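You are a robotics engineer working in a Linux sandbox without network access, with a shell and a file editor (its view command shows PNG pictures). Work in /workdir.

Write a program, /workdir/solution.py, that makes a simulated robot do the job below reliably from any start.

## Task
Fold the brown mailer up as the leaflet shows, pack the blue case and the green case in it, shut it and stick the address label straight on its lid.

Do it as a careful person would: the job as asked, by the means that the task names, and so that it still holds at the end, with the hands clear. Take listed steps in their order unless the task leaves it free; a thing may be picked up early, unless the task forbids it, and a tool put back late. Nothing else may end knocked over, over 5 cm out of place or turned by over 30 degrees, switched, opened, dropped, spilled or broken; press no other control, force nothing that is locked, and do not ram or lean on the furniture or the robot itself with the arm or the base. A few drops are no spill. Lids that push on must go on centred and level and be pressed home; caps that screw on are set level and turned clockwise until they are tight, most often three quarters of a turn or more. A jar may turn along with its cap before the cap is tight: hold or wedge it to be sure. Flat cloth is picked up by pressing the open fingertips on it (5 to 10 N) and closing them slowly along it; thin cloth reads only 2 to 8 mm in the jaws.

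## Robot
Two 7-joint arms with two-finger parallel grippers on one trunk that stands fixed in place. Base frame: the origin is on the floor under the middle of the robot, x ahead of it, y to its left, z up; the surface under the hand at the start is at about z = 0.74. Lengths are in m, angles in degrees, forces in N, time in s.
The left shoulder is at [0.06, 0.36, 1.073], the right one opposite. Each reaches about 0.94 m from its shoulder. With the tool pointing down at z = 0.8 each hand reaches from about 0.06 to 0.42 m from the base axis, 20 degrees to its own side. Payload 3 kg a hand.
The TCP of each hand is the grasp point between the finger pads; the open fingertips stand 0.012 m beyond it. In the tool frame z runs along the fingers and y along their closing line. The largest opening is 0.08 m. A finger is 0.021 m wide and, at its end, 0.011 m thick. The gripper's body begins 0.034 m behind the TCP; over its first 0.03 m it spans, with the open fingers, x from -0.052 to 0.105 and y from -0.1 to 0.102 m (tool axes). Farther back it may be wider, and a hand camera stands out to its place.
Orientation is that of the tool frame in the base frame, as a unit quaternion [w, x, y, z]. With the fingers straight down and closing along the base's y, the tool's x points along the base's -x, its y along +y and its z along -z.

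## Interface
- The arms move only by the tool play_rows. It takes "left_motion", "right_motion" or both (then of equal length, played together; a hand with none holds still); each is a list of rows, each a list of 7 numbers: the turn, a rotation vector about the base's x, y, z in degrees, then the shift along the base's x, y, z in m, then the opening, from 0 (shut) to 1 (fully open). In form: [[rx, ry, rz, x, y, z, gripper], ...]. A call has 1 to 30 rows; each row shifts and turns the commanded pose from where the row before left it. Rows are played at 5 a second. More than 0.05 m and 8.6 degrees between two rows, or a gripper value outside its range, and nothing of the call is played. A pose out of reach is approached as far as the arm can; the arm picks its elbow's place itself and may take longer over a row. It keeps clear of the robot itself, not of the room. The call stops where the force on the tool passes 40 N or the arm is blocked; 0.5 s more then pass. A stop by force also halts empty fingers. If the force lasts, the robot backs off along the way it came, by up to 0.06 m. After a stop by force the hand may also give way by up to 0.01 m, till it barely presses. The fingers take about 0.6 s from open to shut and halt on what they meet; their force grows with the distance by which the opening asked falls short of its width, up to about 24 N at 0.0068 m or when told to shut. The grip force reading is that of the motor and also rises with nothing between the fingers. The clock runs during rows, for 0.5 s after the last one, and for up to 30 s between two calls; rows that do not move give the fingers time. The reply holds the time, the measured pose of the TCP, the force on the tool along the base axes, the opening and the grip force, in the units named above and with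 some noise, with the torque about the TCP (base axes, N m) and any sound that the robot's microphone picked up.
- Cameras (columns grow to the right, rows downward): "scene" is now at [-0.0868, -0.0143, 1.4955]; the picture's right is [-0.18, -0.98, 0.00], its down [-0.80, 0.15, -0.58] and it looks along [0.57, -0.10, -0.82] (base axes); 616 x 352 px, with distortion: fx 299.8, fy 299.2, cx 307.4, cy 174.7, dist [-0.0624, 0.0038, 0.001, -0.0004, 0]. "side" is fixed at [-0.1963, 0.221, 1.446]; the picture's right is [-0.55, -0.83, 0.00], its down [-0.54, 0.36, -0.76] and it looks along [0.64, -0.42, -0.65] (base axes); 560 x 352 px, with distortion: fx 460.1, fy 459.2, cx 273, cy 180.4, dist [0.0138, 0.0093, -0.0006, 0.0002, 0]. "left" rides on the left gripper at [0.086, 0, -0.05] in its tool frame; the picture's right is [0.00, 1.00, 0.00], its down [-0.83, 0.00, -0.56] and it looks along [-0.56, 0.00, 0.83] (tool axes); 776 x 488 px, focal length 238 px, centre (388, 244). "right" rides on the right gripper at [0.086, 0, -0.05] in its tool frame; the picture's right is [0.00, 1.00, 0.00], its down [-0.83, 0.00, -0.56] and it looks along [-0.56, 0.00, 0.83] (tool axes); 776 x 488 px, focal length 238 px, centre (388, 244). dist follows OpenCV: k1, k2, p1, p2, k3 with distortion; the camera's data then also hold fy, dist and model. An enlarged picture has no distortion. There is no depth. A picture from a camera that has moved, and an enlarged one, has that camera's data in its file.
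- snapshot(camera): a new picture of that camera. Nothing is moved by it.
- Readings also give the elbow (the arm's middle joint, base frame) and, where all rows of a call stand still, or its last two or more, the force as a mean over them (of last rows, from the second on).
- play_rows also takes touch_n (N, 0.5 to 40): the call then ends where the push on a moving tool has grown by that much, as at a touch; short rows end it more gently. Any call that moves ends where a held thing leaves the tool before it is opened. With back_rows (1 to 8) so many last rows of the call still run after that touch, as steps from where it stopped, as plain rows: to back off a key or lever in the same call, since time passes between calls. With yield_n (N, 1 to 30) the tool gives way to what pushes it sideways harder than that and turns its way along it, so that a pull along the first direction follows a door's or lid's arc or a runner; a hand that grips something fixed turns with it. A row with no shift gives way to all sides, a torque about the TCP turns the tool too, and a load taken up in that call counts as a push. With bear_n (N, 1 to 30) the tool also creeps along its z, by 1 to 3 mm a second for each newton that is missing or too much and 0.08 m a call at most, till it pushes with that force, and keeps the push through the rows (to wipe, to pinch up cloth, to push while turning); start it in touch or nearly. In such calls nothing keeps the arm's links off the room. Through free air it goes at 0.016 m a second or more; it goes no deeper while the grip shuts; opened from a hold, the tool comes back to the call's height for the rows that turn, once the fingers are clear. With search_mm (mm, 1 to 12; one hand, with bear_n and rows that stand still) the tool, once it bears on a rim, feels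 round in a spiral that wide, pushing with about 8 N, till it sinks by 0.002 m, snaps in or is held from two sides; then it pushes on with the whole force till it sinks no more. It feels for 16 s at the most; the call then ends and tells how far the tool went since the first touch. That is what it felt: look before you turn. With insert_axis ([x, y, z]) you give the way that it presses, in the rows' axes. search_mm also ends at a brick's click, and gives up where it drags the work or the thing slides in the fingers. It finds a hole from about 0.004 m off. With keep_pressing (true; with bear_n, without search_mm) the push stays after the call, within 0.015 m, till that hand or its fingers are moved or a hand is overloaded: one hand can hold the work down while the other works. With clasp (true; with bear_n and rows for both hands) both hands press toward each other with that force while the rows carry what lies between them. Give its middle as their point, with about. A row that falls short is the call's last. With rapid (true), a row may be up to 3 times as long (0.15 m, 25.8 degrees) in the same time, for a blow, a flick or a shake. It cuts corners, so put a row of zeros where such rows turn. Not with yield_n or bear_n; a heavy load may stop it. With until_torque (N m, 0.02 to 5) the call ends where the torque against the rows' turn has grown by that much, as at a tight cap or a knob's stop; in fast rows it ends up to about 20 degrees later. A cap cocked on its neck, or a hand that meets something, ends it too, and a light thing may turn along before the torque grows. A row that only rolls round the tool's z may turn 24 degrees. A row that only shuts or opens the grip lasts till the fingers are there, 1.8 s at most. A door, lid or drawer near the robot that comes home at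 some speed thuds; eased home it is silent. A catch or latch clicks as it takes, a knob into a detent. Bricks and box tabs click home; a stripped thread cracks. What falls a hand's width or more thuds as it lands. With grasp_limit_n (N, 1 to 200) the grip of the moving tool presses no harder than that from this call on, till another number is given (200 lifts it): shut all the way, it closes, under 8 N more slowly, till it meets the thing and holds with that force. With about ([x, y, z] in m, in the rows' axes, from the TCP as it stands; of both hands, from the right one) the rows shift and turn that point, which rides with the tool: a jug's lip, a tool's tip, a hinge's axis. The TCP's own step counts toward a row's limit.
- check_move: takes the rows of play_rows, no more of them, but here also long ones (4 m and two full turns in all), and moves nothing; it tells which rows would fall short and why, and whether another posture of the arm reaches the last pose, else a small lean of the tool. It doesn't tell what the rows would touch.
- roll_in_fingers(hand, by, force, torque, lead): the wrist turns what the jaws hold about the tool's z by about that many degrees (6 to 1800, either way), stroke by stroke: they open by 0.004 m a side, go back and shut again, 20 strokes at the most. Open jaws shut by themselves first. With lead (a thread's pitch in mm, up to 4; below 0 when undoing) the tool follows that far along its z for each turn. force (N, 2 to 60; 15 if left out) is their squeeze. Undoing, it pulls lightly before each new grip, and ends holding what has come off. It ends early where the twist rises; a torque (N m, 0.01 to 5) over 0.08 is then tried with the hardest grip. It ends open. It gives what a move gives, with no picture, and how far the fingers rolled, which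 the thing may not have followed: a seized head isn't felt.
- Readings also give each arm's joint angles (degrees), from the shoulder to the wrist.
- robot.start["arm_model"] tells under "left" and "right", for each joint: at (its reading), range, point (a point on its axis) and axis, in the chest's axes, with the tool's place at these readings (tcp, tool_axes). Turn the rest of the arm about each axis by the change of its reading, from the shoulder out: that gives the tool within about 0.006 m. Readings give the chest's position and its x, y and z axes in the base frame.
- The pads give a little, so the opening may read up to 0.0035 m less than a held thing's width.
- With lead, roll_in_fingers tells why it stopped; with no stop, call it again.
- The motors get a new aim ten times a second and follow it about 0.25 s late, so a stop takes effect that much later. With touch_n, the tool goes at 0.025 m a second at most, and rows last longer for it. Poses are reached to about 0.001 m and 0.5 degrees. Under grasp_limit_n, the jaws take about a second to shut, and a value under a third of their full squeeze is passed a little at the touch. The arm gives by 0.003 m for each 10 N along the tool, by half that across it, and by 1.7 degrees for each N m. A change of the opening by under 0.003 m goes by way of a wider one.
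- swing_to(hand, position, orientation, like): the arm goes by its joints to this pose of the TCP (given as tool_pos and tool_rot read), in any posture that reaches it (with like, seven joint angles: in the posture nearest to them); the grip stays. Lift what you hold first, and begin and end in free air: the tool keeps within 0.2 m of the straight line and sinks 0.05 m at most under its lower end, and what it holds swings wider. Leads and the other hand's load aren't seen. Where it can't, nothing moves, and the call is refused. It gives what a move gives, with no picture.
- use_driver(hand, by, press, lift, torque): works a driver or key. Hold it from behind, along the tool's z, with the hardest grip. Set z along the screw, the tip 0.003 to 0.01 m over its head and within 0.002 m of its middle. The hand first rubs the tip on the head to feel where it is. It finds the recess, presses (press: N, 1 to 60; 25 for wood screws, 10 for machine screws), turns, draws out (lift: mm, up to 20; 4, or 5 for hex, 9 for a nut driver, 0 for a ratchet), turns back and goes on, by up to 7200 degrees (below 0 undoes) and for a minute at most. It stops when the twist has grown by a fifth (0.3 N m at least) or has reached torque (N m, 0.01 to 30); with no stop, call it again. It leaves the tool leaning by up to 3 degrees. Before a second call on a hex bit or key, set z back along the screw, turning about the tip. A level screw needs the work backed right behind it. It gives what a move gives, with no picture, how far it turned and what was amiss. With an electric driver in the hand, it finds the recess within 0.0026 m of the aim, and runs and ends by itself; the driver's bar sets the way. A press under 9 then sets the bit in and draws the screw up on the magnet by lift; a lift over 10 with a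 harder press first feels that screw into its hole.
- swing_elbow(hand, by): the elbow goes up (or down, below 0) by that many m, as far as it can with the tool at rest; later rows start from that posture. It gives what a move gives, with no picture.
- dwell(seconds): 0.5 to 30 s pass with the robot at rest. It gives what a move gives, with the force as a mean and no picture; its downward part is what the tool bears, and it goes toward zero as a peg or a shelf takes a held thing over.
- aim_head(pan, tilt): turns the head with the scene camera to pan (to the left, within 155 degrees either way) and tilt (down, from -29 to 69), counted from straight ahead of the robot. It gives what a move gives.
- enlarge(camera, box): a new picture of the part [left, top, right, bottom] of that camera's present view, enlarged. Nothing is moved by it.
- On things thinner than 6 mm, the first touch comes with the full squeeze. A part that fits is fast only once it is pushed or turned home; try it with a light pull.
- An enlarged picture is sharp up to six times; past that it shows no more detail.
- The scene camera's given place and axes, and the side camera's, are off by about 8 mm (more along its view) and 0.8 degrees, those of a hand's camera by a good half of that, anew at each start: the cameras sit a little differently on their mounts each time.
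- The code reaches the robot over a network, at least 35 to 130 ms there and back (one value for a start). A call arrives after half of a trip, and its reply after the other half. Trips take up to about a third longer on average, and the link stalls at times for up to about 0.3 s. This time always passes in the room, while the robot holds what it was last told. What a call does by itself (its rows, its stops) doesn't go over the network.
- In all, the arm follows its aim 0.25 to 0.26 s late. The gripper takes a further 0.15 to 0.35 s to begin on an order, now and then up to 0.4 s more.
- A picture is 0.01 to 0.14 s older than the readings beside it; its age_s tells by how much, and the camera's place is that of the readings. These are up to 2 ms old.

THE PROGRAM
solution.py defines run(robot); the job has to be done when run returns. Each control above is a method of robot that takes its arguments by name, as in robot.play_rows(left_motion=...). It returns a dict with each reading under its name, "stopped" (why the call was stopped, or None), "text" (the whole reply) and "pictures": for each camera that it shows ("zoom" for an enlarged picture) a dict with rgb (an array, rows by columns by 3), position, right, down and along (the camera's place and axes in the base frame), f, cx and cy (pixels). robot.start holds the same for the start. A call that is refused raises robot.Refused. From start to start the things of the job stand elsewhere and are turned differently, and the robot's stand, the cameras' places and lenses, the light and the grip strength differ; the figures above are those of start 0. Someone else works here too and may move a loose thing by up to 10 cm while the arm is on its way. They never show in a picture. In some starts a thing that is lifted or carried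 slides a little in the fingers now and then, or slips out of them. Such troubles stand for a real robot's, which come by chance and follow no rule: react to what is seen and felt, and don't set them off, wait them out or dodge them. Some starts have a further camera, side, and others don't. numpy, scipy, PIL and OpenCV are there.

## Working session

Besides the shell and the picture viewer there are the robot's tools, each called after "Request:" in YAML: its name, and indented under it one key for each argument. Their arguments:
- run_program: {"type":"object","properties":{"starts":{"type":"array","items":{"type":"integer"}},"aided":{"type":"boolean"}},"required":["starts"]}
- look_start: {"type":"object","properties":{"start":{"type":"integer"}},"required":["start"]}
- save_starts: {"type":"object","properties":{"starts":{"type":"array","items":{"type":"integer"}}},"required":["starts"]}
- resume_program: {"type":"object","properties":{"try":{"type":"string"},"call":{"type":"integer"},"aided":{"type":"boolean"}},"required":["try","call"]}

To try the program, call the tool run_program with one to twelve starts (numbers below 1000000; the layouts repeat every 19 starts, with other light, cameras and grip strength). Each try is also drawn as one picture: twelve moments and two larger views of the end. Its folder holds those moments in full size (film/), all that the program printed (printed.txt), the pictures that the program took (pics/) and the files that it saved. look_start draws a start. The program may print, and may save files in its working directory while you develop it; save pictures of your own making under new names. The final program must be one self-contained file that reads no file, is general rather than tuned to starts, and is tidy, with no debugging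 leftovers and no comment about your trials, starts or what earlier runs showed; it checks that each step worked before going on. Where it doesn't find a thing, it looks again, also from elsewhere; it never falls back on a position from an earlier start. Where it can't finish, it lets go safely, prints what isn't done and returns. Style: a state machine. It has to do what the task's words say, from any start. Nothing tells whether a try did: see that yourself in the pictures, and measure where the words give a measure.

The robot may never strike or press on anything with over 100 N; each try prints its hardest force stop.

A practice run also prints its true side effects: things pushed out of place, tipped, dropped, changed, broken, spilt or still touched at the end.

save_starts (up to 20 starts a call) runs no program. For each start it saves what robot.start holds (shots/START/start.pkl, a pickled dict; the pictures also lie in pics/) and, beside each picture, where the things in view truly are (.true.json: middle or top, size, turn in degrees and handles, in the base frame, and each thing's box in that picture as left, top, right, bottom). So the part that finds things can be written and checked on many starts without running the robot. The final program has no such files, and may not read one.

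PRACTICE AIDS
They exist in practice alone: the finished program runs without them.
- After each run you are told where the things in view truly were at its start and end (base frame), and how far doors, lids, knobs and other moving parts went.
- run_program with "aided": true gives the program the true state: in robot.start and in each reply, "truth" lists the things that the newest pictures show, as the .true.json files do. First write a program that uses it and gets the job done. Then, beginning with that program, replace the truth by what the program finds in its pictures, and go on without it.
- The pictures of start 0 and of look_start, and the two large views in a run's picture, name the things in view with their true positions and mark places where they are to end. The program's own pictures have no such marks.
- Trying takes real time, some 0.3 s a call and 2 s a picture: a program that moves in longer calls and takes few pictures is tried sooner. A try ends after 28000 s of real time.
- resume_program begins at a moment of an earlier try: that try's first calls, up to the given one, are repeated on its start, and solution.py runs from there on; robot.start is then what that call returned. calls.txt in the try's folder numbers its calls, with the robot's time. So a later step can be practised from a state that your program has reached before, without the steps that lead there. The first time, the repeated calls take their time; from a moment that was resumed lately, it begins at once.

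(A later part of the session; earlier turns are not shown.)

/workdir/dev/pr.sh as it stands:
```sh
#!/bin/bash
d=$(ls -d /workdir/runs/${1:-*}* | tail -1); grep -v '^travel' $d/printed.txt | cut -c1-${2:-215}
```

```bash
cd /workdir/dev; cat fold.py; cat pipe.py; cat e28.py; cat dbg.py
```

```text
# ---------------------------------------------------------------- the blank (mm; x along the base, y toward the lid)

CARD = 3.0
HINGE_Z = CARD / 2
WALL_Y = 45.6        # front and back creases
WALL = 58.0          # height of the walls
RIM_Z = WALL + CARD
EAR_X = 80.0
SIDE_X = 83.2        # creases of the outer side walls
FLAP_X = 204.5       # ends of the side flaps
INNER_X = 76.5       # the inner walls, once rolled in
LID = 87.6
WING_X = 72.0
TUCK_Y = WALL_Y + WALL + LID
TUCK = 50.8
MIDDLE = (0, 30, 0)  # the flat blank needs least room when it turns about this point
BITE = 22.0          # how far the fingers reach past a flap's edge
CRUISE = 250.0       # height of the fingertips on the way


@dataclass
class Flap:
    """A flap of the flat blank: a point of its crease, where it points and its length."""
    name: str
    crease: np.ndarray
    outward: np.ndarray
    length: float

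    def at(self, out, up):
        return self.crease + self.outward * out + UP * up

    def rim(self, angle, radius=None):
        """A point of the flap's outer face, as (out, up), with the flap bent up by that angle."""
        radius = radius or self.length
        return radius * cos(angle) + HINGE_Z * sin(angle), HINGE_Z + radius * sin(angle) - HINGE_Z * cos(angle)


FRONT_WALL = Flap("front wall", vec(60, -WALL_Y, 0), FRONT, WALL)
TUCK_FLAP = Flap("tuck flap", vec(8, TUCK_Y, 0), BACK, TUCK)
SIDE_FLAP = Flap("side flap", vec(FLAP_X - 60, -20, 0), OUTWARD, 60)


class Folder:
    """The folding moves. A site's side tells at which end of the mailer, and with which hand, a move is made."""

    def __init__(self, hands):
        self.hands = hands

    def travel(self, site, pose, height=CRUISE):
        """Up, over and down to a pose."""
        hands, hand = self.hands, hand_at(site.side)
        start, level = hands.aim[hand], site.origin[2] + (height + TIP) * MM
        if start.p[2] < level - MM or start.width != pose.width:
            hands.move(hand, start.shifted(UP * max(0.0, level - start.p[2])), start.shifted(UP * max(0.0, level - start.p[2])).opened(pose.width))
        above = pose.shifted(UP * max(0.0, level - pose.p[2]))
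        hands.swing(hand, above); note('travel', hand)
        hands.move(hand, pose)

    def land(self, hand, pose):
        """Comes down to just over a pose and feels for the surface."""
        self.hands.move(hand, pose.raised(3), step=4, rest=2)
        self.hands.bear(hand, 4, rest=5, insert_axis=DOWN.tolist())

    def press(self, hand, pose, newtons):
        self.land(hand, pose)
        self.hands.bear(hand, newtons / 2, rest=2, insert_axis=DOWN.tolist())
        self.hands.bear(hand, newtons, rest=4, insert_axis=DOWN.tolist(), keep_pressing=True); note('hold', hand)

    def hold_flap(self, site):
        """Pins the blank down with two fingertips on a side flap."""
        pose = site.grip((138, 0, CARD + 4.4), leaning(OUTWARD, 30), OUTWARD, 64)
        self.travel(site, pose.raised(18), 110)
        self.press(hand_at(site.side), pose, 24)

    def hold_base(self, site):
        """Pins the flat blank down with two fingertips on its base."""
        pose = site.grip((70, 50, CARD + 4.4), leaning(OUTWARD, 30), OUTWARD, 76)
        self.travel(site, pose.raised(18), 110)
        self.press(hand_at(site.side), pose, 26)

    def hold_wall(self, site):
        """Pins the box down with two fingertips on a finished side wall."""
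        pose = site.grip((78, 0, RIM_Z + 8.2), leaning(OUTWARD, 70), UP, 54)
        self.travel(site, pose.raised(15).backed(40), 130)
        self.hands.move(hand_at(site.side), pose.raised(15))
        self.press(hand_at(site.side), pose, 18)

    def let_go(self, site):
        hand = hand_at(site.side)
        pose = self.hands.aim[hand].raised(20)
        self.hands.move(hand, pose, pose.backed(50))

    def drag(self, site, places, shift, by, newtons=8, pace=3):
        """Presses shut fingertips on the flat blank at these places, and shifts and turns them about its middle."""
        hands, middle = self.hands, site.point(MIDDLE)
        poses = {hand: Site(middle + place, 0).grip((0, 0, CARD), DOWN, vec(0, 1 if hand == "left" else -1, 0), 0) for hand, place in places.items()}
        for hand, pose in poses.items():
            if np.linalg.norm(turn_between(hands.aim[hand].R, pose.R)) > 5:
                self.travel(site.facing(1 if hand == "right" else -1), pose.raised(40).shifted(pose.R[:, 0] * 60 * MM), 120)
        hands.move_both({hand: [pose.raised(40), pose.raised(16)] for hand, pose in poses.items()})
        hands.move_both({hand: [pose.raised(3)] for hand, pose in poses.items()}, step=4, rest=2)
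        hands.move_both({hand: [hands.aim[hand]] for hand in places}, rest=5, bear_n=4)
        paths = {hand: [hands.aim[hand].shifted(shift * part + turn(UP, by * part) @ place - place) for part in np.linspace(0, 1, 9)] for hand, place in places.items()}
        stopped = hands.play(paths, step=pace, bear_n=newtons); [note('dragged', hand) for hand in places]; stopped and print(stopped[:70])
        hands.move_both({hand: [hands.aim[hand].raised(40)] for hand in places})

    def raise_flap(self, site, flap, camera, newtons):
        """Stands a flat flap up by its edge with one pad, so that it stays half raised."""
        hands, hand = self.hands, hand_at(site.side)
        inward, length = site.vector(-flap.outward), flap.length
        pose = site.grip(flap.at(length + 7, 1), leaning(flap.outward, 3.6), camera, 60, flap.outward, 30)
        self.travel(site, pose.raised(17), 110)
        self.land(hand, pose)
        push = dict(bear_n=newtons, insert_axis=inward.tolist())
        hands.move(hand, hands.aim[hand].raised(GIVE * hands.force(hand)[2] + 0.3), rest=1)
        hands.bear(hand, 3, rest=7, insert_axis=inward.tolist())
        hands.bear(hand, 4, insert_axis=DOWN.tolist())
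        hands.move(hand, hands.aim[hand], rest=4, **push); note('met', hand)
        start = hands.aim[hand]

        def arc(angle, beyond=0.0):
            radius = length + beyond
            return start.raised(radius * sin(angle)).shifted(inward * (length - radius * cos(angle)) * MM)

        hands.move(hand, *[arc(angle) for angle in (0.5, 1.2, 2.2, 3.5, 5, 7, 9, 11, 13, 16)], **push); note('lifted', hand, 'now')
        if (hands.aim[hand].p - start.p) @ inward > 9 * MM:
            raise Trouble(f"the {flap.name} slipped off the finger")
        hands.move(hand, *[arc(*stage) for stage in ((22, 0), (30, -0.5), (38, -1), (46, -1.5), (54, -2), (62, -2), (72, -2.5), (86, -3))], step=6); note('86', hand, 'now')
        hands.move(hand, arc(70, 2), arc(55, 10), arc(55, 10).raised(15), step=20)

    def pinch_upright(self, site, flap, camera):
        """Stands a creased flap up with one pad, against the other hand's hold, and pinches it."""
        hands, hand = self.hands, hand_at(site.side)
        length = flap.length

        def pad(out, up, width=60):
            return site.grip(flap.at(out, up + 1.5), leaning(OUTWARD, 10), camera, width, flap.outward, width / 2)

        self.travel(site, pad(length + 6, 20), 90)
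        hands.move(hand, pad(length + 6, 4), pad(length - 2, 4), step=5); note('pad', hand)
        hands.move(hand, *[pad(length * cos(a) - 1, length * sin(a) - low) for a, low in ((26, 14), (34, 14), (42, 14), (50, 15), (60, 18))], step=5); note('60', hand)
        hands.move(hand, *[pad(out, length - BITE, width) for out, width in ((17, 52), (13, 44), (9, 36), (6, 28), (4, 20), (3, 12), (1, 2))], step=6)
        hands.move(hand, hands.aim[hand].opened(0), rest=1); note('pinch', hand, 'now')
        if not 0.5 < hands.width(hand) < 5:
            raise Trouble(f"the {flap.name} is not between the fingers")

    def fold_back_wall(self, site):
        """Pinches the tuck and draws lid and wall far over the base, so that the wall springs back upright."""
        hands, hand = self.hands, hand_at(site.side)

        def drawn(angle, radius=WALL + LID + 1):
            lean = np.interp(angle, [70, 155], [0, LEAN])
            reach = TUCK - BITE - HINGE_Z
            return site.grip((TUCK_FLAP.crease[0], WALL_Y + radius * cos(angle) - reach * sin(lean), HINGE_Z + radius * sin(angle) + reach * cos(lean)),
                             turn(OUTWARD, lean) @ leaning(OUTWARD, 10), OUTWARD, 0)

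        self.pinch_upright(site, TUCK_FLAP, OUTWARD)
        hands.move(hand, *[drawn(a) for a in range(10, 91, 10)], step=20); note('90', hand)
        hands.move(hand, *[drawn(a) for a in (100, 110, 120, 130, 140, 150, 158)], step=20, rest=2); note('over', hand)
        hands.move(hand, *[drawn(a, WALL + LID) for a in (140, 120, 100, 84)], step=30)
        hands.move(hand, hands.aim[hand].opened(40), rest=1)
        hands.move(hand, hands.aim[hand].raised(45))

    def fold_front_wall(self, site):
        """Pushes the half-raised front wall far over the base, so that it springs back upright."""
        hands, hand = self.hands, hand_at(site.side)
        flap = FRONT_WALL

        def pad(out, up):
            return site.grip((32, -WALL_Y - 9 - out, up), leaning(FRONT, 8), FRONT, 10)

        def tip(angle, radius):
            return pad(*flap.rim(angle, radius))

        self.travel(site, pad(62, 22), 90)
        hands.move(hand, pad(58, 10), pad(50, 13), pad(44, 21), pad(36, 28), pad(26, 35), pad(14, 40), tip(90, 42), step=8); note('90', hand)
        hands.move(hand, *[tip(a, r) for a, r in ((105, 42), (120, 42), (135, 41), (143, 40), (149, 39))], step=8, rest=2); note('over', hand)
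        hands.bear(hand, 15, insert_axis=DOWN.tolist()); note('15N', hand); hands.bear(hand, 26, rest=5, insert_axis=DOWN.tolist()); note('26N', hand, 'now')
        hands.move(hand, *[tip(a, 43) for a in (135, 120, 100, 80)], pad(16, 66), step=20)

    def fold_ear(self, site, end):
        """Sweeps an ear round with one finger, then squeezes it against its wall. `end` is 1 at the back, -1 at the front."""
        hands, hand = self.hands, hand_at(site.side)
        along, wall = leaning(OUTWARD, 67), WALL_Y + 6

        def finger(x, y):
            return site.grip((EAR_X + x, end * (wall + y), 36), along, UP, 46, (0, -end, 0), (46 + FINGER) / 2)

        def jaws(x, y, width):
            return site.grip((EAR_X + x, end * (wall + y), 36), along, UP, width)

        start = finger(33, 32)
        if np.linalg.norm(turn_between(hands.aim[hand].R, start.R)) > 5:
            self.travel(site, start.backed(45), 130)
        hands.move(hand, start.backed(45), start)
        hands.move(hand, *[finger(x, y) for x, y in EAR], step=7); note('swept', hand)
        hands.move(hand, *[jaws(-15, y, width) for y, width in ((6, 32), (1, 22), (-2, 14), (-3, 9))], rest=4); note('squeezed', hand)
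        hands.move(hand, *[jaws(x, y, width) for x, y, width in ((-15, -6, 26), (-13, -10, 42), (-6, -12, 52), (10, -12, 52))], step=6)
        hands.move(hand, hands.aim[hand].backed(65))

    def roll_side(self, site):
        """Rolls a half-raised side flap over the ears with one finger and squeezes its two walls together."""
        hands, hand = self.hands, hand_at(site.side)

        def finger(x, z, width, lean):
            return site.grip((x, -6, z), leaning(OUTWARD, lean), FRONT, width, INWARD, width / 2 + FINGER)

        def behind(outer, bend, width, lean):
            """The inner finger behind the inner wall, 16 mm from its edge."""
            inner = outer + bend
            edge = vec(SIDE_X, HINGE_Z) + HINGE_Z * vec(sin(inner), -cos(inner))
            edge += sum(length * vec(cos(a), sin(a)) for length, a in ((WALL, outer), (6.7, outer + bend / 2), (59.5, inner)))
            return finger(*edge - 16 * vec(cos(inner), sin(inner)), width, lean)

        def jaws(x, z, width):
            return site.grip((x, -6, z), DOWN, FRONT, width)

        hands.move(hand, finger(214, 75, 0, 17), finger(214, 25, 0, 17), step=25)
        hands.move(hand, *[finger(x, z, 0, 17) for x, z in ((212, 13), (199, 13), (193, 19), (186, 27), (177, 34), (166, 40))], step=8); note('behind', hand, 'now')
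        hands.move(hand, *[behind(*stage) for stage in ((6, 66, 0, 22), (18, 66, 0, 22), (30, 66, 0, 22), (40, 68, 20, 25), (52, 72, 50, 25), (65, 78, 74, 26))], step=12); note('up', hand, 'now')
        hands.move(hand, *[behind(*stage) for stage in ((75, 82, 76, 27), (82, 86, 74, 28), (85, 89, 64, 28), (87, 92, 55, 27), (88, 95, 50, 25))], step=7); note('flat', hand, 'now')
        hands.move(hand, *[finger(x, z, w, lean) for x, z, w, lean in ((33, 50, 46, 19), (33, 40, 44, 12), (32, 30, 44, 5), (32, 23, 44, 0))], step=5); note('down', hand, 'now')
        hands.move(hand, *[jaws(x, 23, width) for x, width in ((68, 38), (72, 31), (75, 24), (78, 17), (79, 13))], rest=2); note('near', hand, 'now')
        hands.move(hand, hands.aim[hand].opened(0), rest=1, grasp_limit_n=3); note('light', hand, 'now')
        for n in (6, 14, 22, 30):
            hands.bear(hand, n, rest=6); note('seated', hand, 'now')
        hands.move(hand, hands.aim[hand].opened(0), rest=1, grasp_limit_n=200); note('shut', hand, 'now')
        hands.move(hand, hands.aim[hand].opened(30), jaws(76, 23, 36), rest=1); note('opened', hand, 'now')
        hands.move(hand, jaws(66, 30, 60), jaws(62, 55, 70), jaws(62, 80, 70), step=10)
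EAR=((33,12),(32,2),(29,-6),(23,-13),(15,-18),(6,-19),(-4,-18),(-15,-15))
LEAN=10
LEAN=10
def ang(n): return D.T.get('brown mailer '+n,{}).get('now',0)
def hold(H,F,side,wall='flap'):
    h=hand_at(side)
    if getattr(D,'held',None)==(h,wall):
        if H.force(h)[2]>12: return
        print('REHOLD',H.force(h)); H.move(h,H.aim[h].raised(25))
    getattr(F,'hold_'+wall)(here(side)); D.held=(h,wall)
def step(H,F,name,f,side,*a,wall='flap',ok=lambda:True,n=2,look='now'):
    h=hand_at(side)
    for k in range(n):
        hold(H,F,-side,wall)
        try:
            f(here(side),*a); note(name,h,look)
            if ok(): return
        except Trouble as e:
            print('RETRY',str(e)[:260]); H.move(h,H.aim[h].opened(max(H.aim[h].width,H.width(h)+6))); H.move(h,H.aim[h].backed(30))
    raise Trouble(name+' failed')
def side(H,F,s,wall):
    n='left' if s<0 else 'right'
    step(H,F,'RAISE',F.raise_flap,s,SIDE_FLAP,FRONT,4,wall=wall,n=3,ok=lambda:ang(n+' wall top')+ang(n+' inner wall')+ang(n+' outer wall')>18)
    step(H,F,'ROLL',F.roll_side,s,wall=wall,n=1,look=True)
def move_case(H,F,c,yaw,to,yaw2):
    S=Site(vec(*c,.74),wrap(yaw,180),-1); cam=S.components(vec(-1,1,0)); cam=vec(np.sign(cam[0]),0,0)
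    p=S.grip((0,0,4),DOWN,cam,80); F.travel(S,p.raised(30),100); H.move('left',p,step=10); H.move('left',p.opened(0),rest=2); note('case','left')
    q=Site(vec(*to,.74),yaw2,-1).grip((0,0,5),DOWN,cam,0); H.move('left',p.opened(0).raised(35),q.raised(35),q.raised(15),patience=0,step=25); H.move('left',q,step=5); H.move('left',q.opened(80)); H.move('left',q.opened(80).raised(100))
def arrange(H,F,goal,trials):
    for k in range(9):
        S=here(); d=goal.point(MIDDLE)-S.point(MIDDLE); a=wrap(goal.yaw-S.yaw); n,pace=trials[k%len(trials)]
        if np.linalg.norm(d)<.015 and abs(a)<5: break
        if np.linalg.norm(d)>.06: by=0; shift=d/.75; F.drag(S,{'right':-unit(d)*.03},shift,0,n,pace)
        else:
            by=np.clip(a/.75,-80,80); u=turn(UP,-by/2)@vec(0,.105,0); shift=d/.75
            F.drag(S,{'left':u,'right':-u},shift,by,n,pace)
        T=here(); print('DRAG',n,pace,'hand',shift*1000,by,'card',(T.point(MIDDLE)-S.point(MIDDLE))*1000,wrap(T.yaw-S.yaw),'t',H.reply['clock'])
def walls(H,F,S):
    step(H,F,'RAISE',F.raise_flap,1,FRONT_WALL,OUTWARD,7,wall='base',n=4,ok=lambda:ang('front wall')>24)
    F.let_go(S.facing(-1))
    step(H,F,'RAISE',F.raise_flap,1,TUCK_FLAP,OUTWARD,7,n=4,ok=lambda:ang('tuck flap')>18)
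    step(H,F,'BACK',F.fold_back_wall,1)
    step(H,F,'FRONT',F.fold_front_wall,1)
    for end,n in((-1,'front'),(1,'back')): step(H,F,'EAR',F.fold_ear,1,end,ok=lambda:ang('right %s ear'%n)>60 or ang('right %s ear'%n)==0)
    F.let_go(S.facing(-1))
    for end,n in((-1,'front'),(1,'back')): step(H,F,'EAR',F.fold_ear,-1,end,ok=lambda:ang('left %s ear'%n)>60 or ang('left %s ear'%n)==0)
    side(H,F,-1,'flap')
    F.let_go(S.facing(1))
    side(H,F,1,'wall')
    F.let_go(S.facing(-1)); note('END','right',True)
def main(H,F,S):
    D.held=('right','flap'); H.aim['right']=H.aim['right'].shifted(-UP*.007)
    side(H,F,-1,'flap')
    F.let_go(S.facing(1))
    side(H,F,1,'wall')
    F.let_go(S.facing(-1)); note('END','right',True)


np.set_printoptions(precision=1,suppress=True,linewidth=220)
class D: pass
def short(n): return {'lid':'lid','tuck flap':'tuck'}.get(n[13:],''.join(w[0] for w in n[13:].split()))
def truth(cam=None):
    R=D.H.robot
    if type(R).__name__=='Mock': T=R.truth()
    else:
        T=D.H.reply.get('truth') or []
        if cam: T=R.snapshot(camera=cam).get('truth') or []
    for t in T: D.T[t['name']+(str(round(t['centre'][1],1)) if t['name']=='case' else '')]=t
    return T
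def locate(cam='scene'):
    T={t['name']:t for t in truth(cam)}; t=T.get('brown mailer') or D.T['brown mailer']; c=vec(*t['centre']); yaw=t['yaw']
    for k in('outer wall','inner wall'):
        if 'brown mailer left '+k in T and 'brown mailer right '+k in T and 'pivot' in T['brown mailer left '+k] and not t.get('exact'):
            d=vec(*T['brown mailer right '+k]['pivot'])-T['brown mailer left '+k]['pivot']; yaw=(yaw+np.degrees(np.arctan2(d[1],d[0])))/2
    D.S=Site(vec(c[0],c[1],.74),yaw); return D.S
def note(what,hand=None,look=False):
    H=D.H; S=D.S; s='%-8s t=%.0f'%(what,H.reply['clock'])
    if hand:
        m=H.measured(hand); s+=' %s p%s e%s F%s T%s w%.1f'%(hand[0],S.local(m.p),S.components(m.p-H.aim[hand].p)*1000,S.components(H.force(hand)),S.components(H.torque(hand))*100,H.width(hand))
        if what=='travel': s+=' q%s elbow%s'%(np.round(H.reply[hand+'_joint angles']).astype(int),np.round(np.array(H.reply.get(hand+'_elbow',0))*100))
    snd=[l for l in H.heard[getattr(D,'n',0):].split('\n') if 'sound' in l or 'click' in l or 'left the' in l]; D.n=len(H.heard)
    if type(H.robot).__name__=='Mock':
        if look: H.robot.log(what)
        return
    print(s,snd or '',end='' if look else '\n')
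    if look:
        if look is True and D.pics: zoom()
        T=truth(look if look in HANDS else hand if (D.cam or look=='now') and hand else None)
        if look is True and D.pics: T=T+D.Z
        print(' |',' '.join('%s=%.0f'%kv for kv in {short(t['name']):t['now'] for t in T if 'now' in t and abs(t['now'])>1}.items()),*['@%s %.0f %.0f'%(S.local(vec(*t['centre'])).round(),wrap(t['yaw']-S.yaw),t['tilt']) for t in T if t['name']=='brown mailer'][-1:])
def zoom(P=None,size=.2,cam='scene'):
    if type(D.H.robot).__name__=='Mock': return
    R=D.H.robot; c=D.cams.get(cam) or D.cams.setdefault(cam,R.snapshot(camera=cam)['pictures'][cam])
    d=(D.S.point((0,20,40)) if P is None else P)-c['position']; z=d@c['along']; u=c['f']*(d@c['right'])/z+c['cx']; v=c['f']*(d@c['down'])/z+c['cy']
    Hh,W=c['rgb'].shape[:2]; w=c['f']*size/z; h=w*Hh/W
    D.Z=R.enlarge(camera=cam,box=[int(max(0,u-w)),int(max(0,v-h)),int(min(W,u+w)),int(min(Hh,v+h))]).get('truth') or []
MODEL={'left': {'at': [20.43, -3.72, 5.09, 125.94, 0.39, 57.77, 25.32], 'range': [[-164.0, 164.0], [-99.0, 99.0], [-164.0, 164.0], [6.0, 174.0], [-164.0, 164.0], [-33.0, 179.0], [-209.0, 119.0]], 'point': [[0.06, 0.36, 0.0], [0.06, 0.36, 0.0], [0.0408, 0.3672, 0.3153], [0.1151, 0.3317, 0.3207], [0.4483, 0.1735, 0.1856], [0.4483, 0.1735, 0.1856], [0.5278, 0.1359, 0.0786]], 'axis': [[0.0, 0.0, -1.0], [0.3491, 0.9371, 0.0], [0.0608, -0.0227, -0.9979], [0.4307, 0.9025, 0.0058], [-0.7647, 0.3615, 0.5334], [0.4274, 0.9041, 0.0], [0.0, 0.0, 1.0]], 'slides': [False, False, False, False, False, False, False], 'tcp': [0.5278, 0.1359, -0.0214], 'tool_axes': [[-1.0, -0.0003, 0.0], [-0.0003, 1.0, 0.0], [0.0, 0.0, -1.0]]}, 'right': {'at': [3.0, -0.87, 0.99, 130.07, 0.02, 50.8, 3.96], 'range': [[-164.0, 164.0], [-99.0, 99.0], [-164.0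, 164.0], [6.0, 174.0], [-164.0, 164.0], [-33.0, 179.0], [-209.0, 119.0]], 'point': [[0.06, -0.36, 0.0], [0.06, -0.36, 0.0], [0.0552, -0.3603, 0.316], [0.1375, -0.3545, 0.3172], [0.4864, -0.3302, 0.1385], [0.4864, -0.3302, 0.1385], [0.5742, -0.3241, 0.0315]], 'axis': [[0.0, 0.0, 1.0], [-0.0524, 0.9986, 0.0], [-0.0152, -0.0008, 0.9999], [-0.0696, 0.9976, -0.0003], [0.7731, 0.0538, -0.632], [-0.0694, 0.9976, 0.0], [0.0001, 0.0, -1.0]], 'slides': [False, False, False, False, False, False, False], 'tcp': [0.5742, -0.3241, -0.0685], 'tool_axes': [[-1.0, -0.0003, -0.0001], [-0.0003, 1.0, 0.0], [0.0001, 0.0, -1.0]]}}
def run(robot):
    robot.start.setdefault('arm_model',MODEL)
    D.T={}; D.cams={}; D.Z=[]; D.pics=True; D.cam=False; D.H=Hands(robot); D.F=Folder(D.H); locate('scene')
    try: main(D.H,D.F,D.S)
    except (Trouble,robot.Refused) as e:
        print('TROUBLE',e,[l[:200] for l in D.H.reply['text'].split('\n') if not l.startswith(('clock','left_','right_','chest','head'))]); note('trouble','left'); note('trouble','right',True)
def here(side=1): truth('right' if side>0 else 'left'); return locate('scene').facing(side)
def tries(H,f,side,*a,n=4):
    for k in range(n):
        try: return f(here(side),*a)
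        except Trouble as e:
            print('RETRY',str(e)[:260]); h=hand_at(side)
            if k==n-1: raise
            H.move(h,H.aim[h].opened(max(H.aim[h].width,H.width(h)+6))); H.move(h,H.aim[h].raised(30))
LEAN=10
def crease(H,F,flap,side=1,least=22):
    for k in range(7):
        try: tries(H,F.rock_flap,side,flap,OUTWARD,n=1)
        except Trouble: h=hand_at(side); H.move(h,H.aim[h].raised(25),grasp_limit_n=200)
        truth(hand_at(side)) if 'brown mailer '+flap.name not in D.T else 0
        if D.T.get('brown mailer '+flap.name,{}).get('now',0)>=least: return
```

Request:
resume_program:
  try: "048_start8"
  call: 160
  aided: true

```text
start 8: the program ran to its end; ended at 363 s after 104 calls; force stops 2, the hardest at 40 N; side effects: order box left inner is still touched; picture: runs/049_start8/film.png
truly, at the start (base frame, m): brown mailer middle [0.528, -0.121, 0.741], turned -104.0 degrees; case middle [0.734, 0.2, 0.748], turned 80.0 degrees; brown mailer inside top [0.532, -0.122, 0.743], turned -104.0 degrees; case middle [0.669, 0.064, 0.748], turned -111.0 degrees; address label middle [0.65, -0.473, 0.815], turned -63.0 degrees; brown mailer left inner wall middle [0.571, 0.051, 0.741], turned to -0.0 degrees (shut 90.0, open 0.0); guide pin middle [0.54, 0.315, 0.792], turned -90.0 degrees; brown mailer left wall top middle [0.563, 0.02, 0.741], turned to -0.0 degrees (shut 90.0, open 0.0); small black plate middle [0.655, 0.325, 0.76], turned -90.0 degrees; guide pin middle [0.49, 0.315, 0.792], turned -90.0 degrees; brown mailer left outer wall middle [0.555, -0.011, 0.741], turned to -0.0 degrees (shut 90.0, open 0.0); brown mailer left back ear middle [0.623, -0.042, 0.741], turned to 0.0 degrees (shut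 90.0, open 0.0); pin block middle [0.515, 0.315, 0.752], turned -90.0 degrees; brown mailer right inner wall middle [0.486, -0.292, 0.741], turned to -0.0 degrees (shut 90.0, open 0.0); brown mailer right wall top middle [0.494, -0.261, 0.741], turned to -0.0 degrees (shut 90.0, open 0.0); brown mailer right back ear middle [0.575, -0.235, 0.741], turned to 0.0 degrees (shut 90.0, open 0.0)
truly, at the end (base frame, m): brown mailer middle [0.464, -0.122, 0.741], turned -95.0 degrees; case middle [0.734, 0.2, 0.748], turned 80.0 degrees; brown mailer inside top [0.468, -0.122, 0.743], turned -95.0 degrees; case middle [0.669, 0.064, 0.748], turned -111.0 degrees; address label middle [0.65, -0.473, 0.815], turned -63.0 degrees; brown mailer right wall top middle [0.458, -0.202, 0.8], turned to 82.7 degrees (shut 90.0, open 0.0); brown mailer left inner wall middle [0.472, -0.025, 0.795], turned to 78.2 degrees (shut 90.0, open 0.0); brown mailer right inner wall middle [0.458, -0.198, 0.772], turned to 96.5 degrees (shut 90.0, open 0.0); brown mailer right outer wall middle [0.457, -0.205, 0.771], turned to 89.3 degrees (shut 90.0, open 0.0); brown mailer right front ear middle [0.423, -0.199, 0.774], turned to 89.1 degrees (shut 90.0, open 0.0); brown mailer left wall top middle [0.474, 0.002, 0.786], turned to 44.6 degrees (shut 90.0, open 0.0); brown mailer right back ear middle [0.495, -0.205, 0.774], turned to 89.0 degrees (shut 90.0, open 0.0); brown mailer left outer wall middle [0.473, -0.018, 0.762], turned to 45.1 degrees (shut 90.0, open 0.0); brown mailer left front ear middle [0.436, -0.04, 0.774], turned to 93.4 degrees (shut 90.0, open 0.0); brown mailer left back ear middle [0.508, -0.044, 0.774], turned to 88.0 degrees (shut 90.0, open 0.0); brown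 mailer left lid wing middle [0.548, -0.035, 0.838], turned to 0.1 degrees (shut 90.0, open 0.0)
truly, parts that move: brown mailer left inner wall turns from 90 (shut) to 0 (open) degrees: -0 at the start, -0 to -0 on the way, -0 at the end; brown mailer left wall top turns from 90 (shut) to 0 (open) degrees: -0 at the start, -0 to -0 on the way, -0 at the end; brown mailer left outer wall turns from 90 (shut) to 0 (open) degrees: -0 at the start, -0 to -0 on the way, -0 at the end; brown mailer left back ear turns from 90 (shut) to 0 (open) degrees: 0 at the start, 0 to 0 on the way, 0 at the end; brown mailer right inner wall turns from 90 (shut) to 0 (open) degrees: -0 at the start, -0 to -0 on the way, -0 at the end; brown mailer right wall top turns from 90 (shut) to 0 (open) degrees: -0 at the start, -0 to -0 on the way, -0 at the end; brown mailer right back ear turns from 90 (shut) to 0 (open) degrees: 0 at the start, 0 to 0 on the way, 0 at the end; brown mailer back wall turns from 90 (shut) to 0 (open) degrees: -0 at the start, -0 to -0 on the way, 0 at the end
6 rbe=65 @[1. 0. 2.] -0 0
behind   t=337 r p[180.9  -7.2  49.9] e[ 0.9 -1.2  1.6] F[ 0.4 -0.2  0.3] T[-4.4  4.6  2. ] w0.0  | liw=77 riw=10 lwt=45 low=47 rwt=54 lfe=97 lbe=88 row=7 rfe=86 rbe=65 @[0. 0. 2.] -0 0
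up       t=339 r p[121.8  -6.2  77.2] e[ 1.2 -0.2 -0.5] F[ 0.7 -0.7 -0.7] T[0.7 3.1 3. ] w74.1  | liw=77 rwt=61 lwt=46 riw=11 low=47 lfe=97 row=67 lbe=88 rfe=86 rbe=79 @[1. 0. 2.] -0 0
flat     t=342 r p[75.1 -6.  60. ] e[ 0.4 -0.   1. ] F[0.5 1.1 1.4] T[2.8 2.2 2. ] w50.0  | rwt=84 liw=77 riw=12 row=88 lwt=46 rfe=89 low=47 rbe=88 lfe=96 lbe=88 @[1. 0. 1.] -0 0
down     t=346 r p[64.6 -6.1 34.8] e[-0.4 -0.1 -0.2] F[0.5 0.2 0.3] T[3.4 7.3 1. ] w43.9  | riw=47 liw=77 row=89 rwt=91 rfe=89 lwt=46 rbe=89 low=46 lfe=95 lbe=87 fw=73 @[1. 0. 1.] -0 0
near     t=349 r p[78.6 -3.9 37.6] e[-0.4  2.1  2.6] F[-0.1  1.5  3.5] T[-1.7  7.9  7. ] w14.1  | riw=100 row=90 liw=76 rwt=72 rfe=90 lwt=46 rbe=90 low=46 lfe=94 lbe=87 @[1. 0. 1.] -0 0
light    t=350 r p[78.6 -3.9 37.6] e[-0.4  2.1  2.6] F[0.4 1.6 3.4] T[-2.7  8.8  3. ] w14.1  | riw=100 row=90 liw=76 rwt=72 rfe=90 lwt=46 rbe=90 low=46 lfe=94 lbe=87 @[1. 0. 1.] -0 0
seated   t=352 r p[78.7 -3.9 37.5] e[-0.3  2.1  2.3] F[-0.6 -1.1  7.6] T[4.2 9.4 4. ] w14.1  | riw=100 row=90 liw=76 rwt=72 rfe=90 lwt=46 rbe=90 low=46 lfe=94 lbe=88 @[1. 0. 1.] -0 0
seated   t=354 r p[78.4 -5.1 28.5] e[-0.6  0.9  2.1] F[ 1.2 -0.9  6.9] T[-7.7  8.4  0. ] w14.1  | row=90 riw=102 liw=76 rfe=89 rwt=72 lwt=46 rbe=89 low=46 lfe=94 lbe=88 @[1. 0. 1.] -0 0
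seated   t=357 r p[78.5 -5.2 25.7] e[-0.5  0.8  5.8] F[ 2.2  1.3 19.3] T[-29.5  16.6  -4. ] w15.0  | row=89 riw=101 liw=76 rfe=89 lwt=46 rwt=72 rbe=89 low=45 lfe=94 lbe=88 @[1. 0. 1.] -0 0
seated   t=359 r p[79.2 -5.2 24.5] e[0.2 0.8 9.4] F[ 4.3 -5.  31.3] T[-67.8   6.3  15. ] w15.0  | row=89 riw=101 liw=76 rfe=89 lwt=46 rwt=73 rbe=89 low=45 lfe=94 lbe=88 @[1. 1. 1.] 1 0
RETRY the right hand was stopped: stopped in row 2 (right hand): the force on the tool passed its limit at 40 N (the readings are from after the stop); the commanded pose is now the measured one
TROUBLE ROLL failed ["right joints allow a turn about the tool's z of: [140.0, -280.0]", 'stops so far: 2, the hardest at 40 N']
trouble  t=363 l p[-99.8  -2.4  70.8] e[-0.3  0.2 -0.1] F[-0.3 -0.5  3.2] T[-8.9 -1.7  2. ] w54.0 ['heard: click']
trouble  t=363 r p[79.8 -3.7 52.2] e[-0.2  1.4 -2.7] F[ 0.1 -0.3  0. ] T[-0.8 -2.1  2. ] w14.8  | rwt=83 liw=78 riw=96 row=89 rfe=89 lwt=45 rbe=89 low=45 lfe=93 lbe=88 @[-0.  1.  1.] -0 0
```

```bash
cd /workdir; dev/pr.sh 049_start8 260; ls runs/049_start8 runs/049_start8/pics | head -80
```

```text
met      t=248 l p[-177.4  -20.5   13.2] e[-1.3 -0.5 -1. ] F[-4.3  0.7  1.9] T[-3.1  2.9 -4. ] w59.7 
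lifted   t=250 l p[-173.5  -19.8   28.9] e[-0.9  0.2 -1.9] F[-3.2  1.2 -0.5] T[-3.2  4.9 -5. ] w59.8  | rwt=-1 liw=3 riw=1 lwt=4 rbe=65 low=5 rfe=86 lfe=93 lbe=88 @[0. 0. 2.] -1 0
86       t=254 l p[-119.   -19.5   69.3] e[ 1.1  0.5 -1.8] F[-1.5  0.4  1.2] T[-1.  1. -1.] w59.6  | rwt=-1 riw=1 liw=64 lfe=93 rbe=65 low=4 lwt=22 lbe=88 rfe=86 @[0. 0. 2.] -1 0
RAISE    t=256 l p[-155.8  -20.    85.1] e[ 0.4 -0.  -1.5] F[ 0.6 -0.6 -0.4] T[-1.1  2.  -2. ] w59.7  | rwt=-1 riw=1 rbe=65 liw=30 rfe=86 lwt=8 lfe=93 lbe=88 @[0. 0. 2.] -1 0
behind   t=261 l p[-179.2   -5.5   47.1] e[ 0.8  0.5 -1.2] F[-1.1 -0.8 -0.8] T[-0.9 -2.  -5. ] w0.1  | rwt=-1 liw=51 riw=1 lwt=16 rbe=65 low=7 rfe=86 lfe=93 lbe=88 @[0. 0. 2.] -0 0
up       t=264 l p[-122.5   -6.8   75.9] e[-1.9 -0.8 -1.8] F[-1.  -1.2  0.8] T[-1.7 -6.1 -4. ] w73.9  | rwt=-1 lwt=16 riw=1 liw=46 low=78 rbe=65 lfe=93 lbe=88 rfe=86 @[0. 0. 2.] -0 0
flat     t=266 l p[-75.1  -5.3  57.1] e[-0.5  0.7 -1.9] F[-0.8  0.8  2.1] T[ 1.4 -7.9  3. ] w49.6  | lwt=27 liw=77 rwt=-1 low=93 lfe=103 riw=1 lbe=98 rbe=65 rfe=86 @[0. 0. 2.] -0 0
down     t=269 l p[-65.9  -5.3  35.9] e[-0.9  0.7  0.9] F[-0.2  1.2  0.2] T[-1.8 -5.1  0. ] w44.3  | liw=119 low=88 rwt=-1 lfe=89 lwt=21 riw=1 lbe=89 rbe=65 fw=78 rfe=86 @[0. 0. 2.] -0 0
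LEFT TOOL row 7
near     t=272 l p[-78.8  -4.6  33.1] e[ 0.2  1.4 -1.9] F[ 1.9  0.7 -1. ] T[ 2.9  1.1 -2. ] w13.1 ['stopped in row 7 (left hand): the held thing left the tool; the commanded pose is now the measured oneclock: 272.5'] | liw=121 low=90 lfe=90 lwt=53 riw=1 lbe=90
light    t=276 l p[-79.9  -6.3  34.3] e[-0.9 -0.3 -0.7] F[-4.   0.6 -0.8] T[-5.3  5.8 -2. ] w8.7  | liw=121 low=90 rwt=-1 lfe=90 lwt=58 riw=1 lbe=90 rbe=65 rfe=86 fw=78 @[1. 0. 2.] 1 0
seated   t=278 l p[-79.9  -6.2  34.2] e[-0.9 -0.2  1.2] F[-4.2 -0.3  4. ] T[-8.5 10.6  3. ] w8.7  | liw=120 low=90 rwt=-1 lfe=90 lwt=59 riw=1 lbe=90 rbe=65 rfe=86 fw=78 @[1. 0. 2.] 1 0
seated   t=280 l p[-79.9  -6.2  34.1] e[-0.9 -0.2  4.1] F[-6.1 -2.2 13.7] T[-8.4  7.6  1. ] w8.7  | liw=120 low=90 rwt=-1 lfe=90 lwt=60 riw=1 lbe=90 rbe=65 rfe=86 fw=78 @[1. 0. 1.] -0 0
seated   t=282 l p[-79.8  -6.   34. ] e[-0.8  0.   6.5] F[-8.7 -5.5 21.6] T[-7.5 10.7 -3. ] w8.7  | liw=119 low=90 rwt=-1 lfe=90 lwt=60 riw=1 lbe=90 rbe=65 rfe=86 fw=78 @[1. 0. 1.] -0 0
seated   t=284 l p[-79.   -5.   31.5] e[0.  1.  8.7] F[-10.8  -5.9  28.9] T[ 3.5 10.2 -1. ] w8.9  | low=90 liw=118 rwt=-1 lfe=90 lwt=61 riw=1 lbe=90 rbe=65 rfe=86 fw=78 @[1. 0. 1.] -0 0
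shut     t=285 l p[-78.9  -4.9  31.2] e[0.1 1.1 8.4] F[-10.2  -5.1  28.6] T[ 2.5 11.1 -5. ] w8.7  | low=90 liw=118 rwt=-1 lfe=90 lwt=61 riw=1 lbe=90 rbe=65 rfe=86 fw=78 @[1. 0. 1.] -0 0
opened   t=287 l p[-75.5  -5.6  32. ] e[ 0.5  0.4 -3. ] F[1.4 0.6 0.9] T[0.9 2.  5. ] w35.9  | low=89 liw=107 rwt=-1 lfe=89 lwt=51 riw=1 lbe=89 rbe=65 rfe=86 fw=78 @[1. 0. 2.] -0 0
ROLL     t=290 l p[-61.4  -7.   88. ] e[ 0.6 -1.  -4. ] F[-0.4 -0.2 -0.2] T[-0.1  2.   1. ] w70.1  | liw=69 rwt=1 lwt=34 riw=2 row=3 lfe=87 low=70 lbe=88 rbe=65 rfe=86 @[ 1.  0. 14.] -0 6
hold     t=305 l p[-89.    1.7  73.6] e[0.2 1.7 5.4] F[-2.1  0.5 17.9] T[-28.6 -10.1  -3. ] w54.0 
met      t=323 r p[177.1 -21.2  14.8] e[ 0.3 -1.2  2.1] F[ 1.1 -0.7  3. ] T[-0.9 -1.1  8. ] w60.2 
lifted   t=326 r p[173.3 -20.2  30.6] e[ 1.1 -0.2  1.4] F[ 3.5 -0.3  0.6] T[-3.8 -2.3  2. ] w60.7  | liw=77 riw=5 lwt=45 rwt=6 low=48 lfe=98 lbe=88 row=4 rfe=86 rbe=65 @[1. 0. 2.] -0 0
86       t=329 r p[121.5 -21.8  68.1] e[ 0.8 -1.8 -1.4] F[ 1.6  0.5 -0.3] T[-1.9 -1.2  0. ] w60.1  | liw=77 lwt=45 riw=14 low=48 lfe=98 rfe=86 lbe=88 rwt=66 row=4 rbe=65 @[1. 0. 1.] -0 0
RAISE    t=331 r p[158.  -19.7  86. ] e[1.1 0.3 1. ] F[0.6 0.1 0. ] T[2.9 1.2 0. ] w60.0  | liw=77 lwt=45 low=48 lfe=98 lbe=88 riw=4 rwt=30 rfe=86 rbe=65 @[1. 0. 2.] -0 0
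behind   t=337 r p[180.9  -7.2  49.9] e[ 0.9 -1.2  1.6] F[ 0.4 -0.2  0.3] T[-4.4  4.6  2. ] w0.0  | liw=77 riw=10 lwt=45 low=47 rwt=54 lfe=97 lbe=88 row=7 rfe=86 rbe=65 @[0. 0. 2.] -0 0
up       t=339 r p[121.8  -6.2  77.2] e[ 1.2 -0.2 -0.5] F[ 0.7 -0.7 -0.7] T[0.7 3.1 3. ] w74.1  | liw=77 rwt=61 lwt=46 riw=11 low=47 lfe=97 row=67 lbe=88 rfe=86 rbe=79 @[1. 0. 2.] -0 0
flat     t=342 r p[75.1 -6.  60. ] e[ 0.4 -0.   1. ] F[0.5 1.1 1.4] T[2.8 2.2 2. ] w50.0  | rwt=84 liw=77 riw=12 row=88 lwt=46 rfe=89 low=47 rbe=88 lfe=96 lbe=88 @[1. 0. 1.] -0 0
down     t=346 r p[64.6 -6.1 34.8] e[-0.4 -0.1 -0.2] F[0.5 0.2 0.3] T[3.4 7.3 1. ] w43.9  | riw=47 liw=77 row=89 rwt=91 rfe=89 lwt=46 rbe=89 low=46 lfe=95 lbe=87 fw=73 @[1. 0. 1.] -0 0
near     t=349 r p[78.6 -3.9 37.6] e[-0.4  2.1  2.6] F[-0.1  1.5  3.5] T[-1.7  7.9  7. ] w14.1  | riw=100 row=90 liw=76 rwt=72 rfe=90 lwt=46 rbe=90 low=46 lfe=94 lbe=87 @[1. 0. 1.] -0 0
light    t=350 r p[78.6 -3.9 37.6] e[-0.4  2.1  2.6] F[0.4 1.6 3.4] T[-2.7  8.8  3. ] w14.1  | riw=100 row=90 liw=76 rwt=72 rfe=90 lwt=46 rbe=90 low=46 lfe=94 lbe=87 @[1. 0. 1.] -0 0
seated   t=352 r p[78.7 -3.9 37.5] e[-0.3  2.1  2.3] F[-0.6 -1.1  7.6] T[4.2 9.4 4. ] w14.1  | riw=100 row=90 liw=76 rwt=72 rfe=90 lwt=46 rbe=90 low=46 lfe=94 lbe=88 @[1. 0. 1.] -0 0
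seated   t=354 r p[78.4 -5.1 28.5] e[-0.6  0.9  2.1] F[ 1.2 -0.9  6.9] T[-7.7  8.4  0. ] w14.1  | row=90 riw=102 liw=76 rfe=89 rwt=72 lwt=46 rbe=89 low=46 lfe=94 lbe=88 @[1. 0. 1.] -0 0
seated   t=357 r p[78.5 -5.2 25.7] e[-0.5  0.8  5.8] F[ 2.2  1.3 19.3] T[-29.5  16.6  -4. ] w15.0  | row=89 riw=101 liw=76 rfe=89 lwt=46 rwt=72 rbe=89 low=45 lfe=94 lbe=88 @[1. 0. 1.] -0 0
seated   t=359 r p[79.2 -5.2 24.5] e[0.2 0.8 9.4] F[ 4.3 -5.  31.3] T[-67.8   6.3  15. ] w15.0  | row=89 riw=101 liw=76 rfe=89 lwt=46 rwt=73 rbe=89 low=45 lfe=94 lbe=88 @[1. 1. 1.] 1 0
RETRY the right hand was stopped: stopped in row 2 (right hand): the force on the tool passed its limit at 40 N (the readings are from after the stop); the commanded pose is now the measured one
TROUBLE ROLL failed ["right joints allow a turn about the tool's z of: [140.0, -280.0]", 'stops so far: 2, the hardest at 40 N']
trouble  t=363 l p[-99.8  -2.4  70.8] e[-0.3  0.2 -0.1] F[-0.3 -0.5  3.2] T[-8.9 -1.7  2. ] w54.0 ['heard: click']
trouble  t=363 r p[79.8 -3.7 52.2] e[-0.2  1.4 -2.7] F[ 0.1 -0.3  0. ] T[-0.8 -2.1  2. ] w14.8  | rwt=83 liw=78 riw=96 row=89 rfe=89 lwt=45 rbe=89 low=45 lfe=93 lbe=88 @[-0.  1.  1.] -0 0
runs/049_start8:
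calls.txt
film
film.png
pics
printed.txt
solution.py

runs/049_start8/pics:
193_scene.json
193_scene.png
194_left.json
194_left.png
195_scene.json
195_scene.png
207_left.json
207_left.png
209_left.json
209_left.png
211_left.json
211_left.png
212_left.json
212_left.png
213_scene.json
213_scene.png
216_left.json
216_left.png
218_left.json
218_left.png
220_left.json
220_left.png
222_left.json
222_left.png
226_left.json
226_left.png
228_left.json
228_left.png
230_left.json
230_left.png
232_left.json
232_left.png
234_left.json
234_left.png
236_left.json
236_left.png
238_left.json
238_left.png
241_left.json
241_left.png
243_scene.json
243_scene.png
244_zoom.json
244_zoom.png
246_left.json
246_left.png
247_scene.json
247_scene.png
256_right.json
256_right.png
257_scene.json
257_scene.png
269_right.json
269_right.png
271_right.json
271_right.png
273_right.json
273_right.png
274_right.json
274_right.png
275_scene.json
275_scene.png
278_right.json
278_right.png
280_right.json
280_right.png
282_right.json
282_right.png
284_right.json
284_right.png
286_right.json
```

View /workdir/runs/049_start8/film.png

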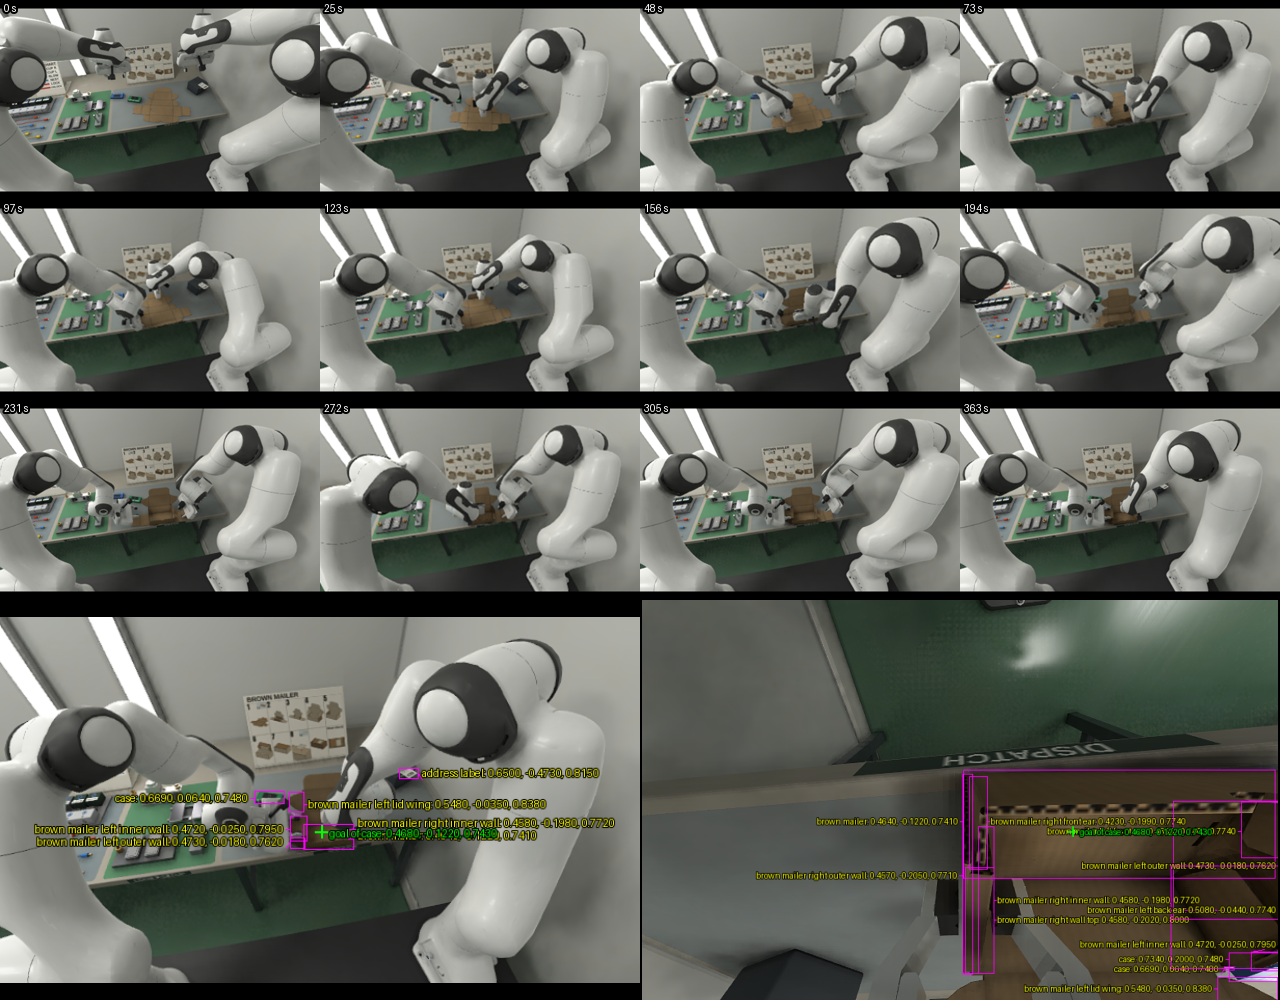

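```bash
cd /workdir
grep -n -i "stop" runs/049_start8/calls.txt | head; sed -n 160,170p runs/049_start8/calls.txt | cut -c1-200; head -8 runs/049_start8/printed.txt | cut -c1-250
```

```text
160 230.6 s play_rows
161 230.7 s snapshot
162 230.9 s snapshot
163 231.1 s snapshot
164 232.7 s play_rows
165 236.2 s swing_to
166 237.4 s play_rows
167 239.3 s play_rows
168 241.1 s play_rows
169 242.1 s play_rows
170 244.4 s play_rows
travel   t=236 l p[-182.8  -19.5  122.5] e[-0.5  0.5  0.5] F[0.6 0.2 0. ] T[ 5.   0.2 -1. ] w59.6 q[ 12  11  23 142  -3  26  34] elbow[ 19.  30. 137.] 
met      t=248 l p[-177.4  -20.5   13.2] e[-1.3 -0.5 -1. ] F[-4.3  0.7  1.9] T[-3.1  2.9 -4. ] w59.7 
lifted   t=250 l p[-173.5  -19.8   28.9] e[-0.9  0.2 -1.9] F[-3.2  1.2 -0.5] T[-3.2  4.9 -5. ] w59.8  | rwt=-1 liw=3 riw=1 lwt=4 rbe=65 low=5 rfe=86 lfe=93 lbe=88 @[0. 0. 2.] -1 0
86       t=254 l p[-119.   -19.5   69.3] e[ 1.1  0.5 -1.8] F[-1.5  0.4  1.2] T[-1.  1. -1.] w59.6  | rwt=-1 riw=1 liw=64 lfe=93 rbe=65 low=4 lwt=22 lbe=88 rfe=86 @[0. 0. 2.] -1 0
RAISE    t=256 l p[-155.8  -20.    85.1] e[ 0.4 -0.  -1.5] F[ 0.6 -0.6 -0.4] T[-1.1  2.  -2. ] w59.7  | rwt=-1 riw=1 rbe=65 liw=30 rfe=86 lwt=8 lfe=93 lbe=88 @[0. 0. 2.] -1 0
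behind   t=261 l p[-179.2   -5.5   47.1] e[ 0.8  0.5 -1.2] F[-1.1 -0.8 -0.8] T[-0.9 -2.  -5. ] w0.1  | rwt=-1 liw=51 riw=1 lwt=16 rbe=65 low=7 rfe=86 lfe=93 lbe=88 @[0. 0. 2.] -0 0
up       t=264 l p[-122.5   -6.8   75.9] e[-1.9 -0.8 -1.8] F[-1.  -1.2  0.8] T[-1.7 -6.1 -4. ] w73.9  | rwt=-1 lwt=16 riw=1 liw=46 low=78 rbe=65 lfe=93 lbe=88 rfe=86 @[0. 0. 2.] -0 0
flat     t=266 l p[-75.1  -5.3  57.1] e[-0.5  0.7 -1.9] F[-0.8  0.8  2.1] T[ 1.4 -7.9  3. ] w49.6  | lwt=27 liw=77 rwt=-1 low=93 lfe=103 riw=1 lbe=98 rbe=65 rfe=86 @[0. 0. 2.] -0 0
```

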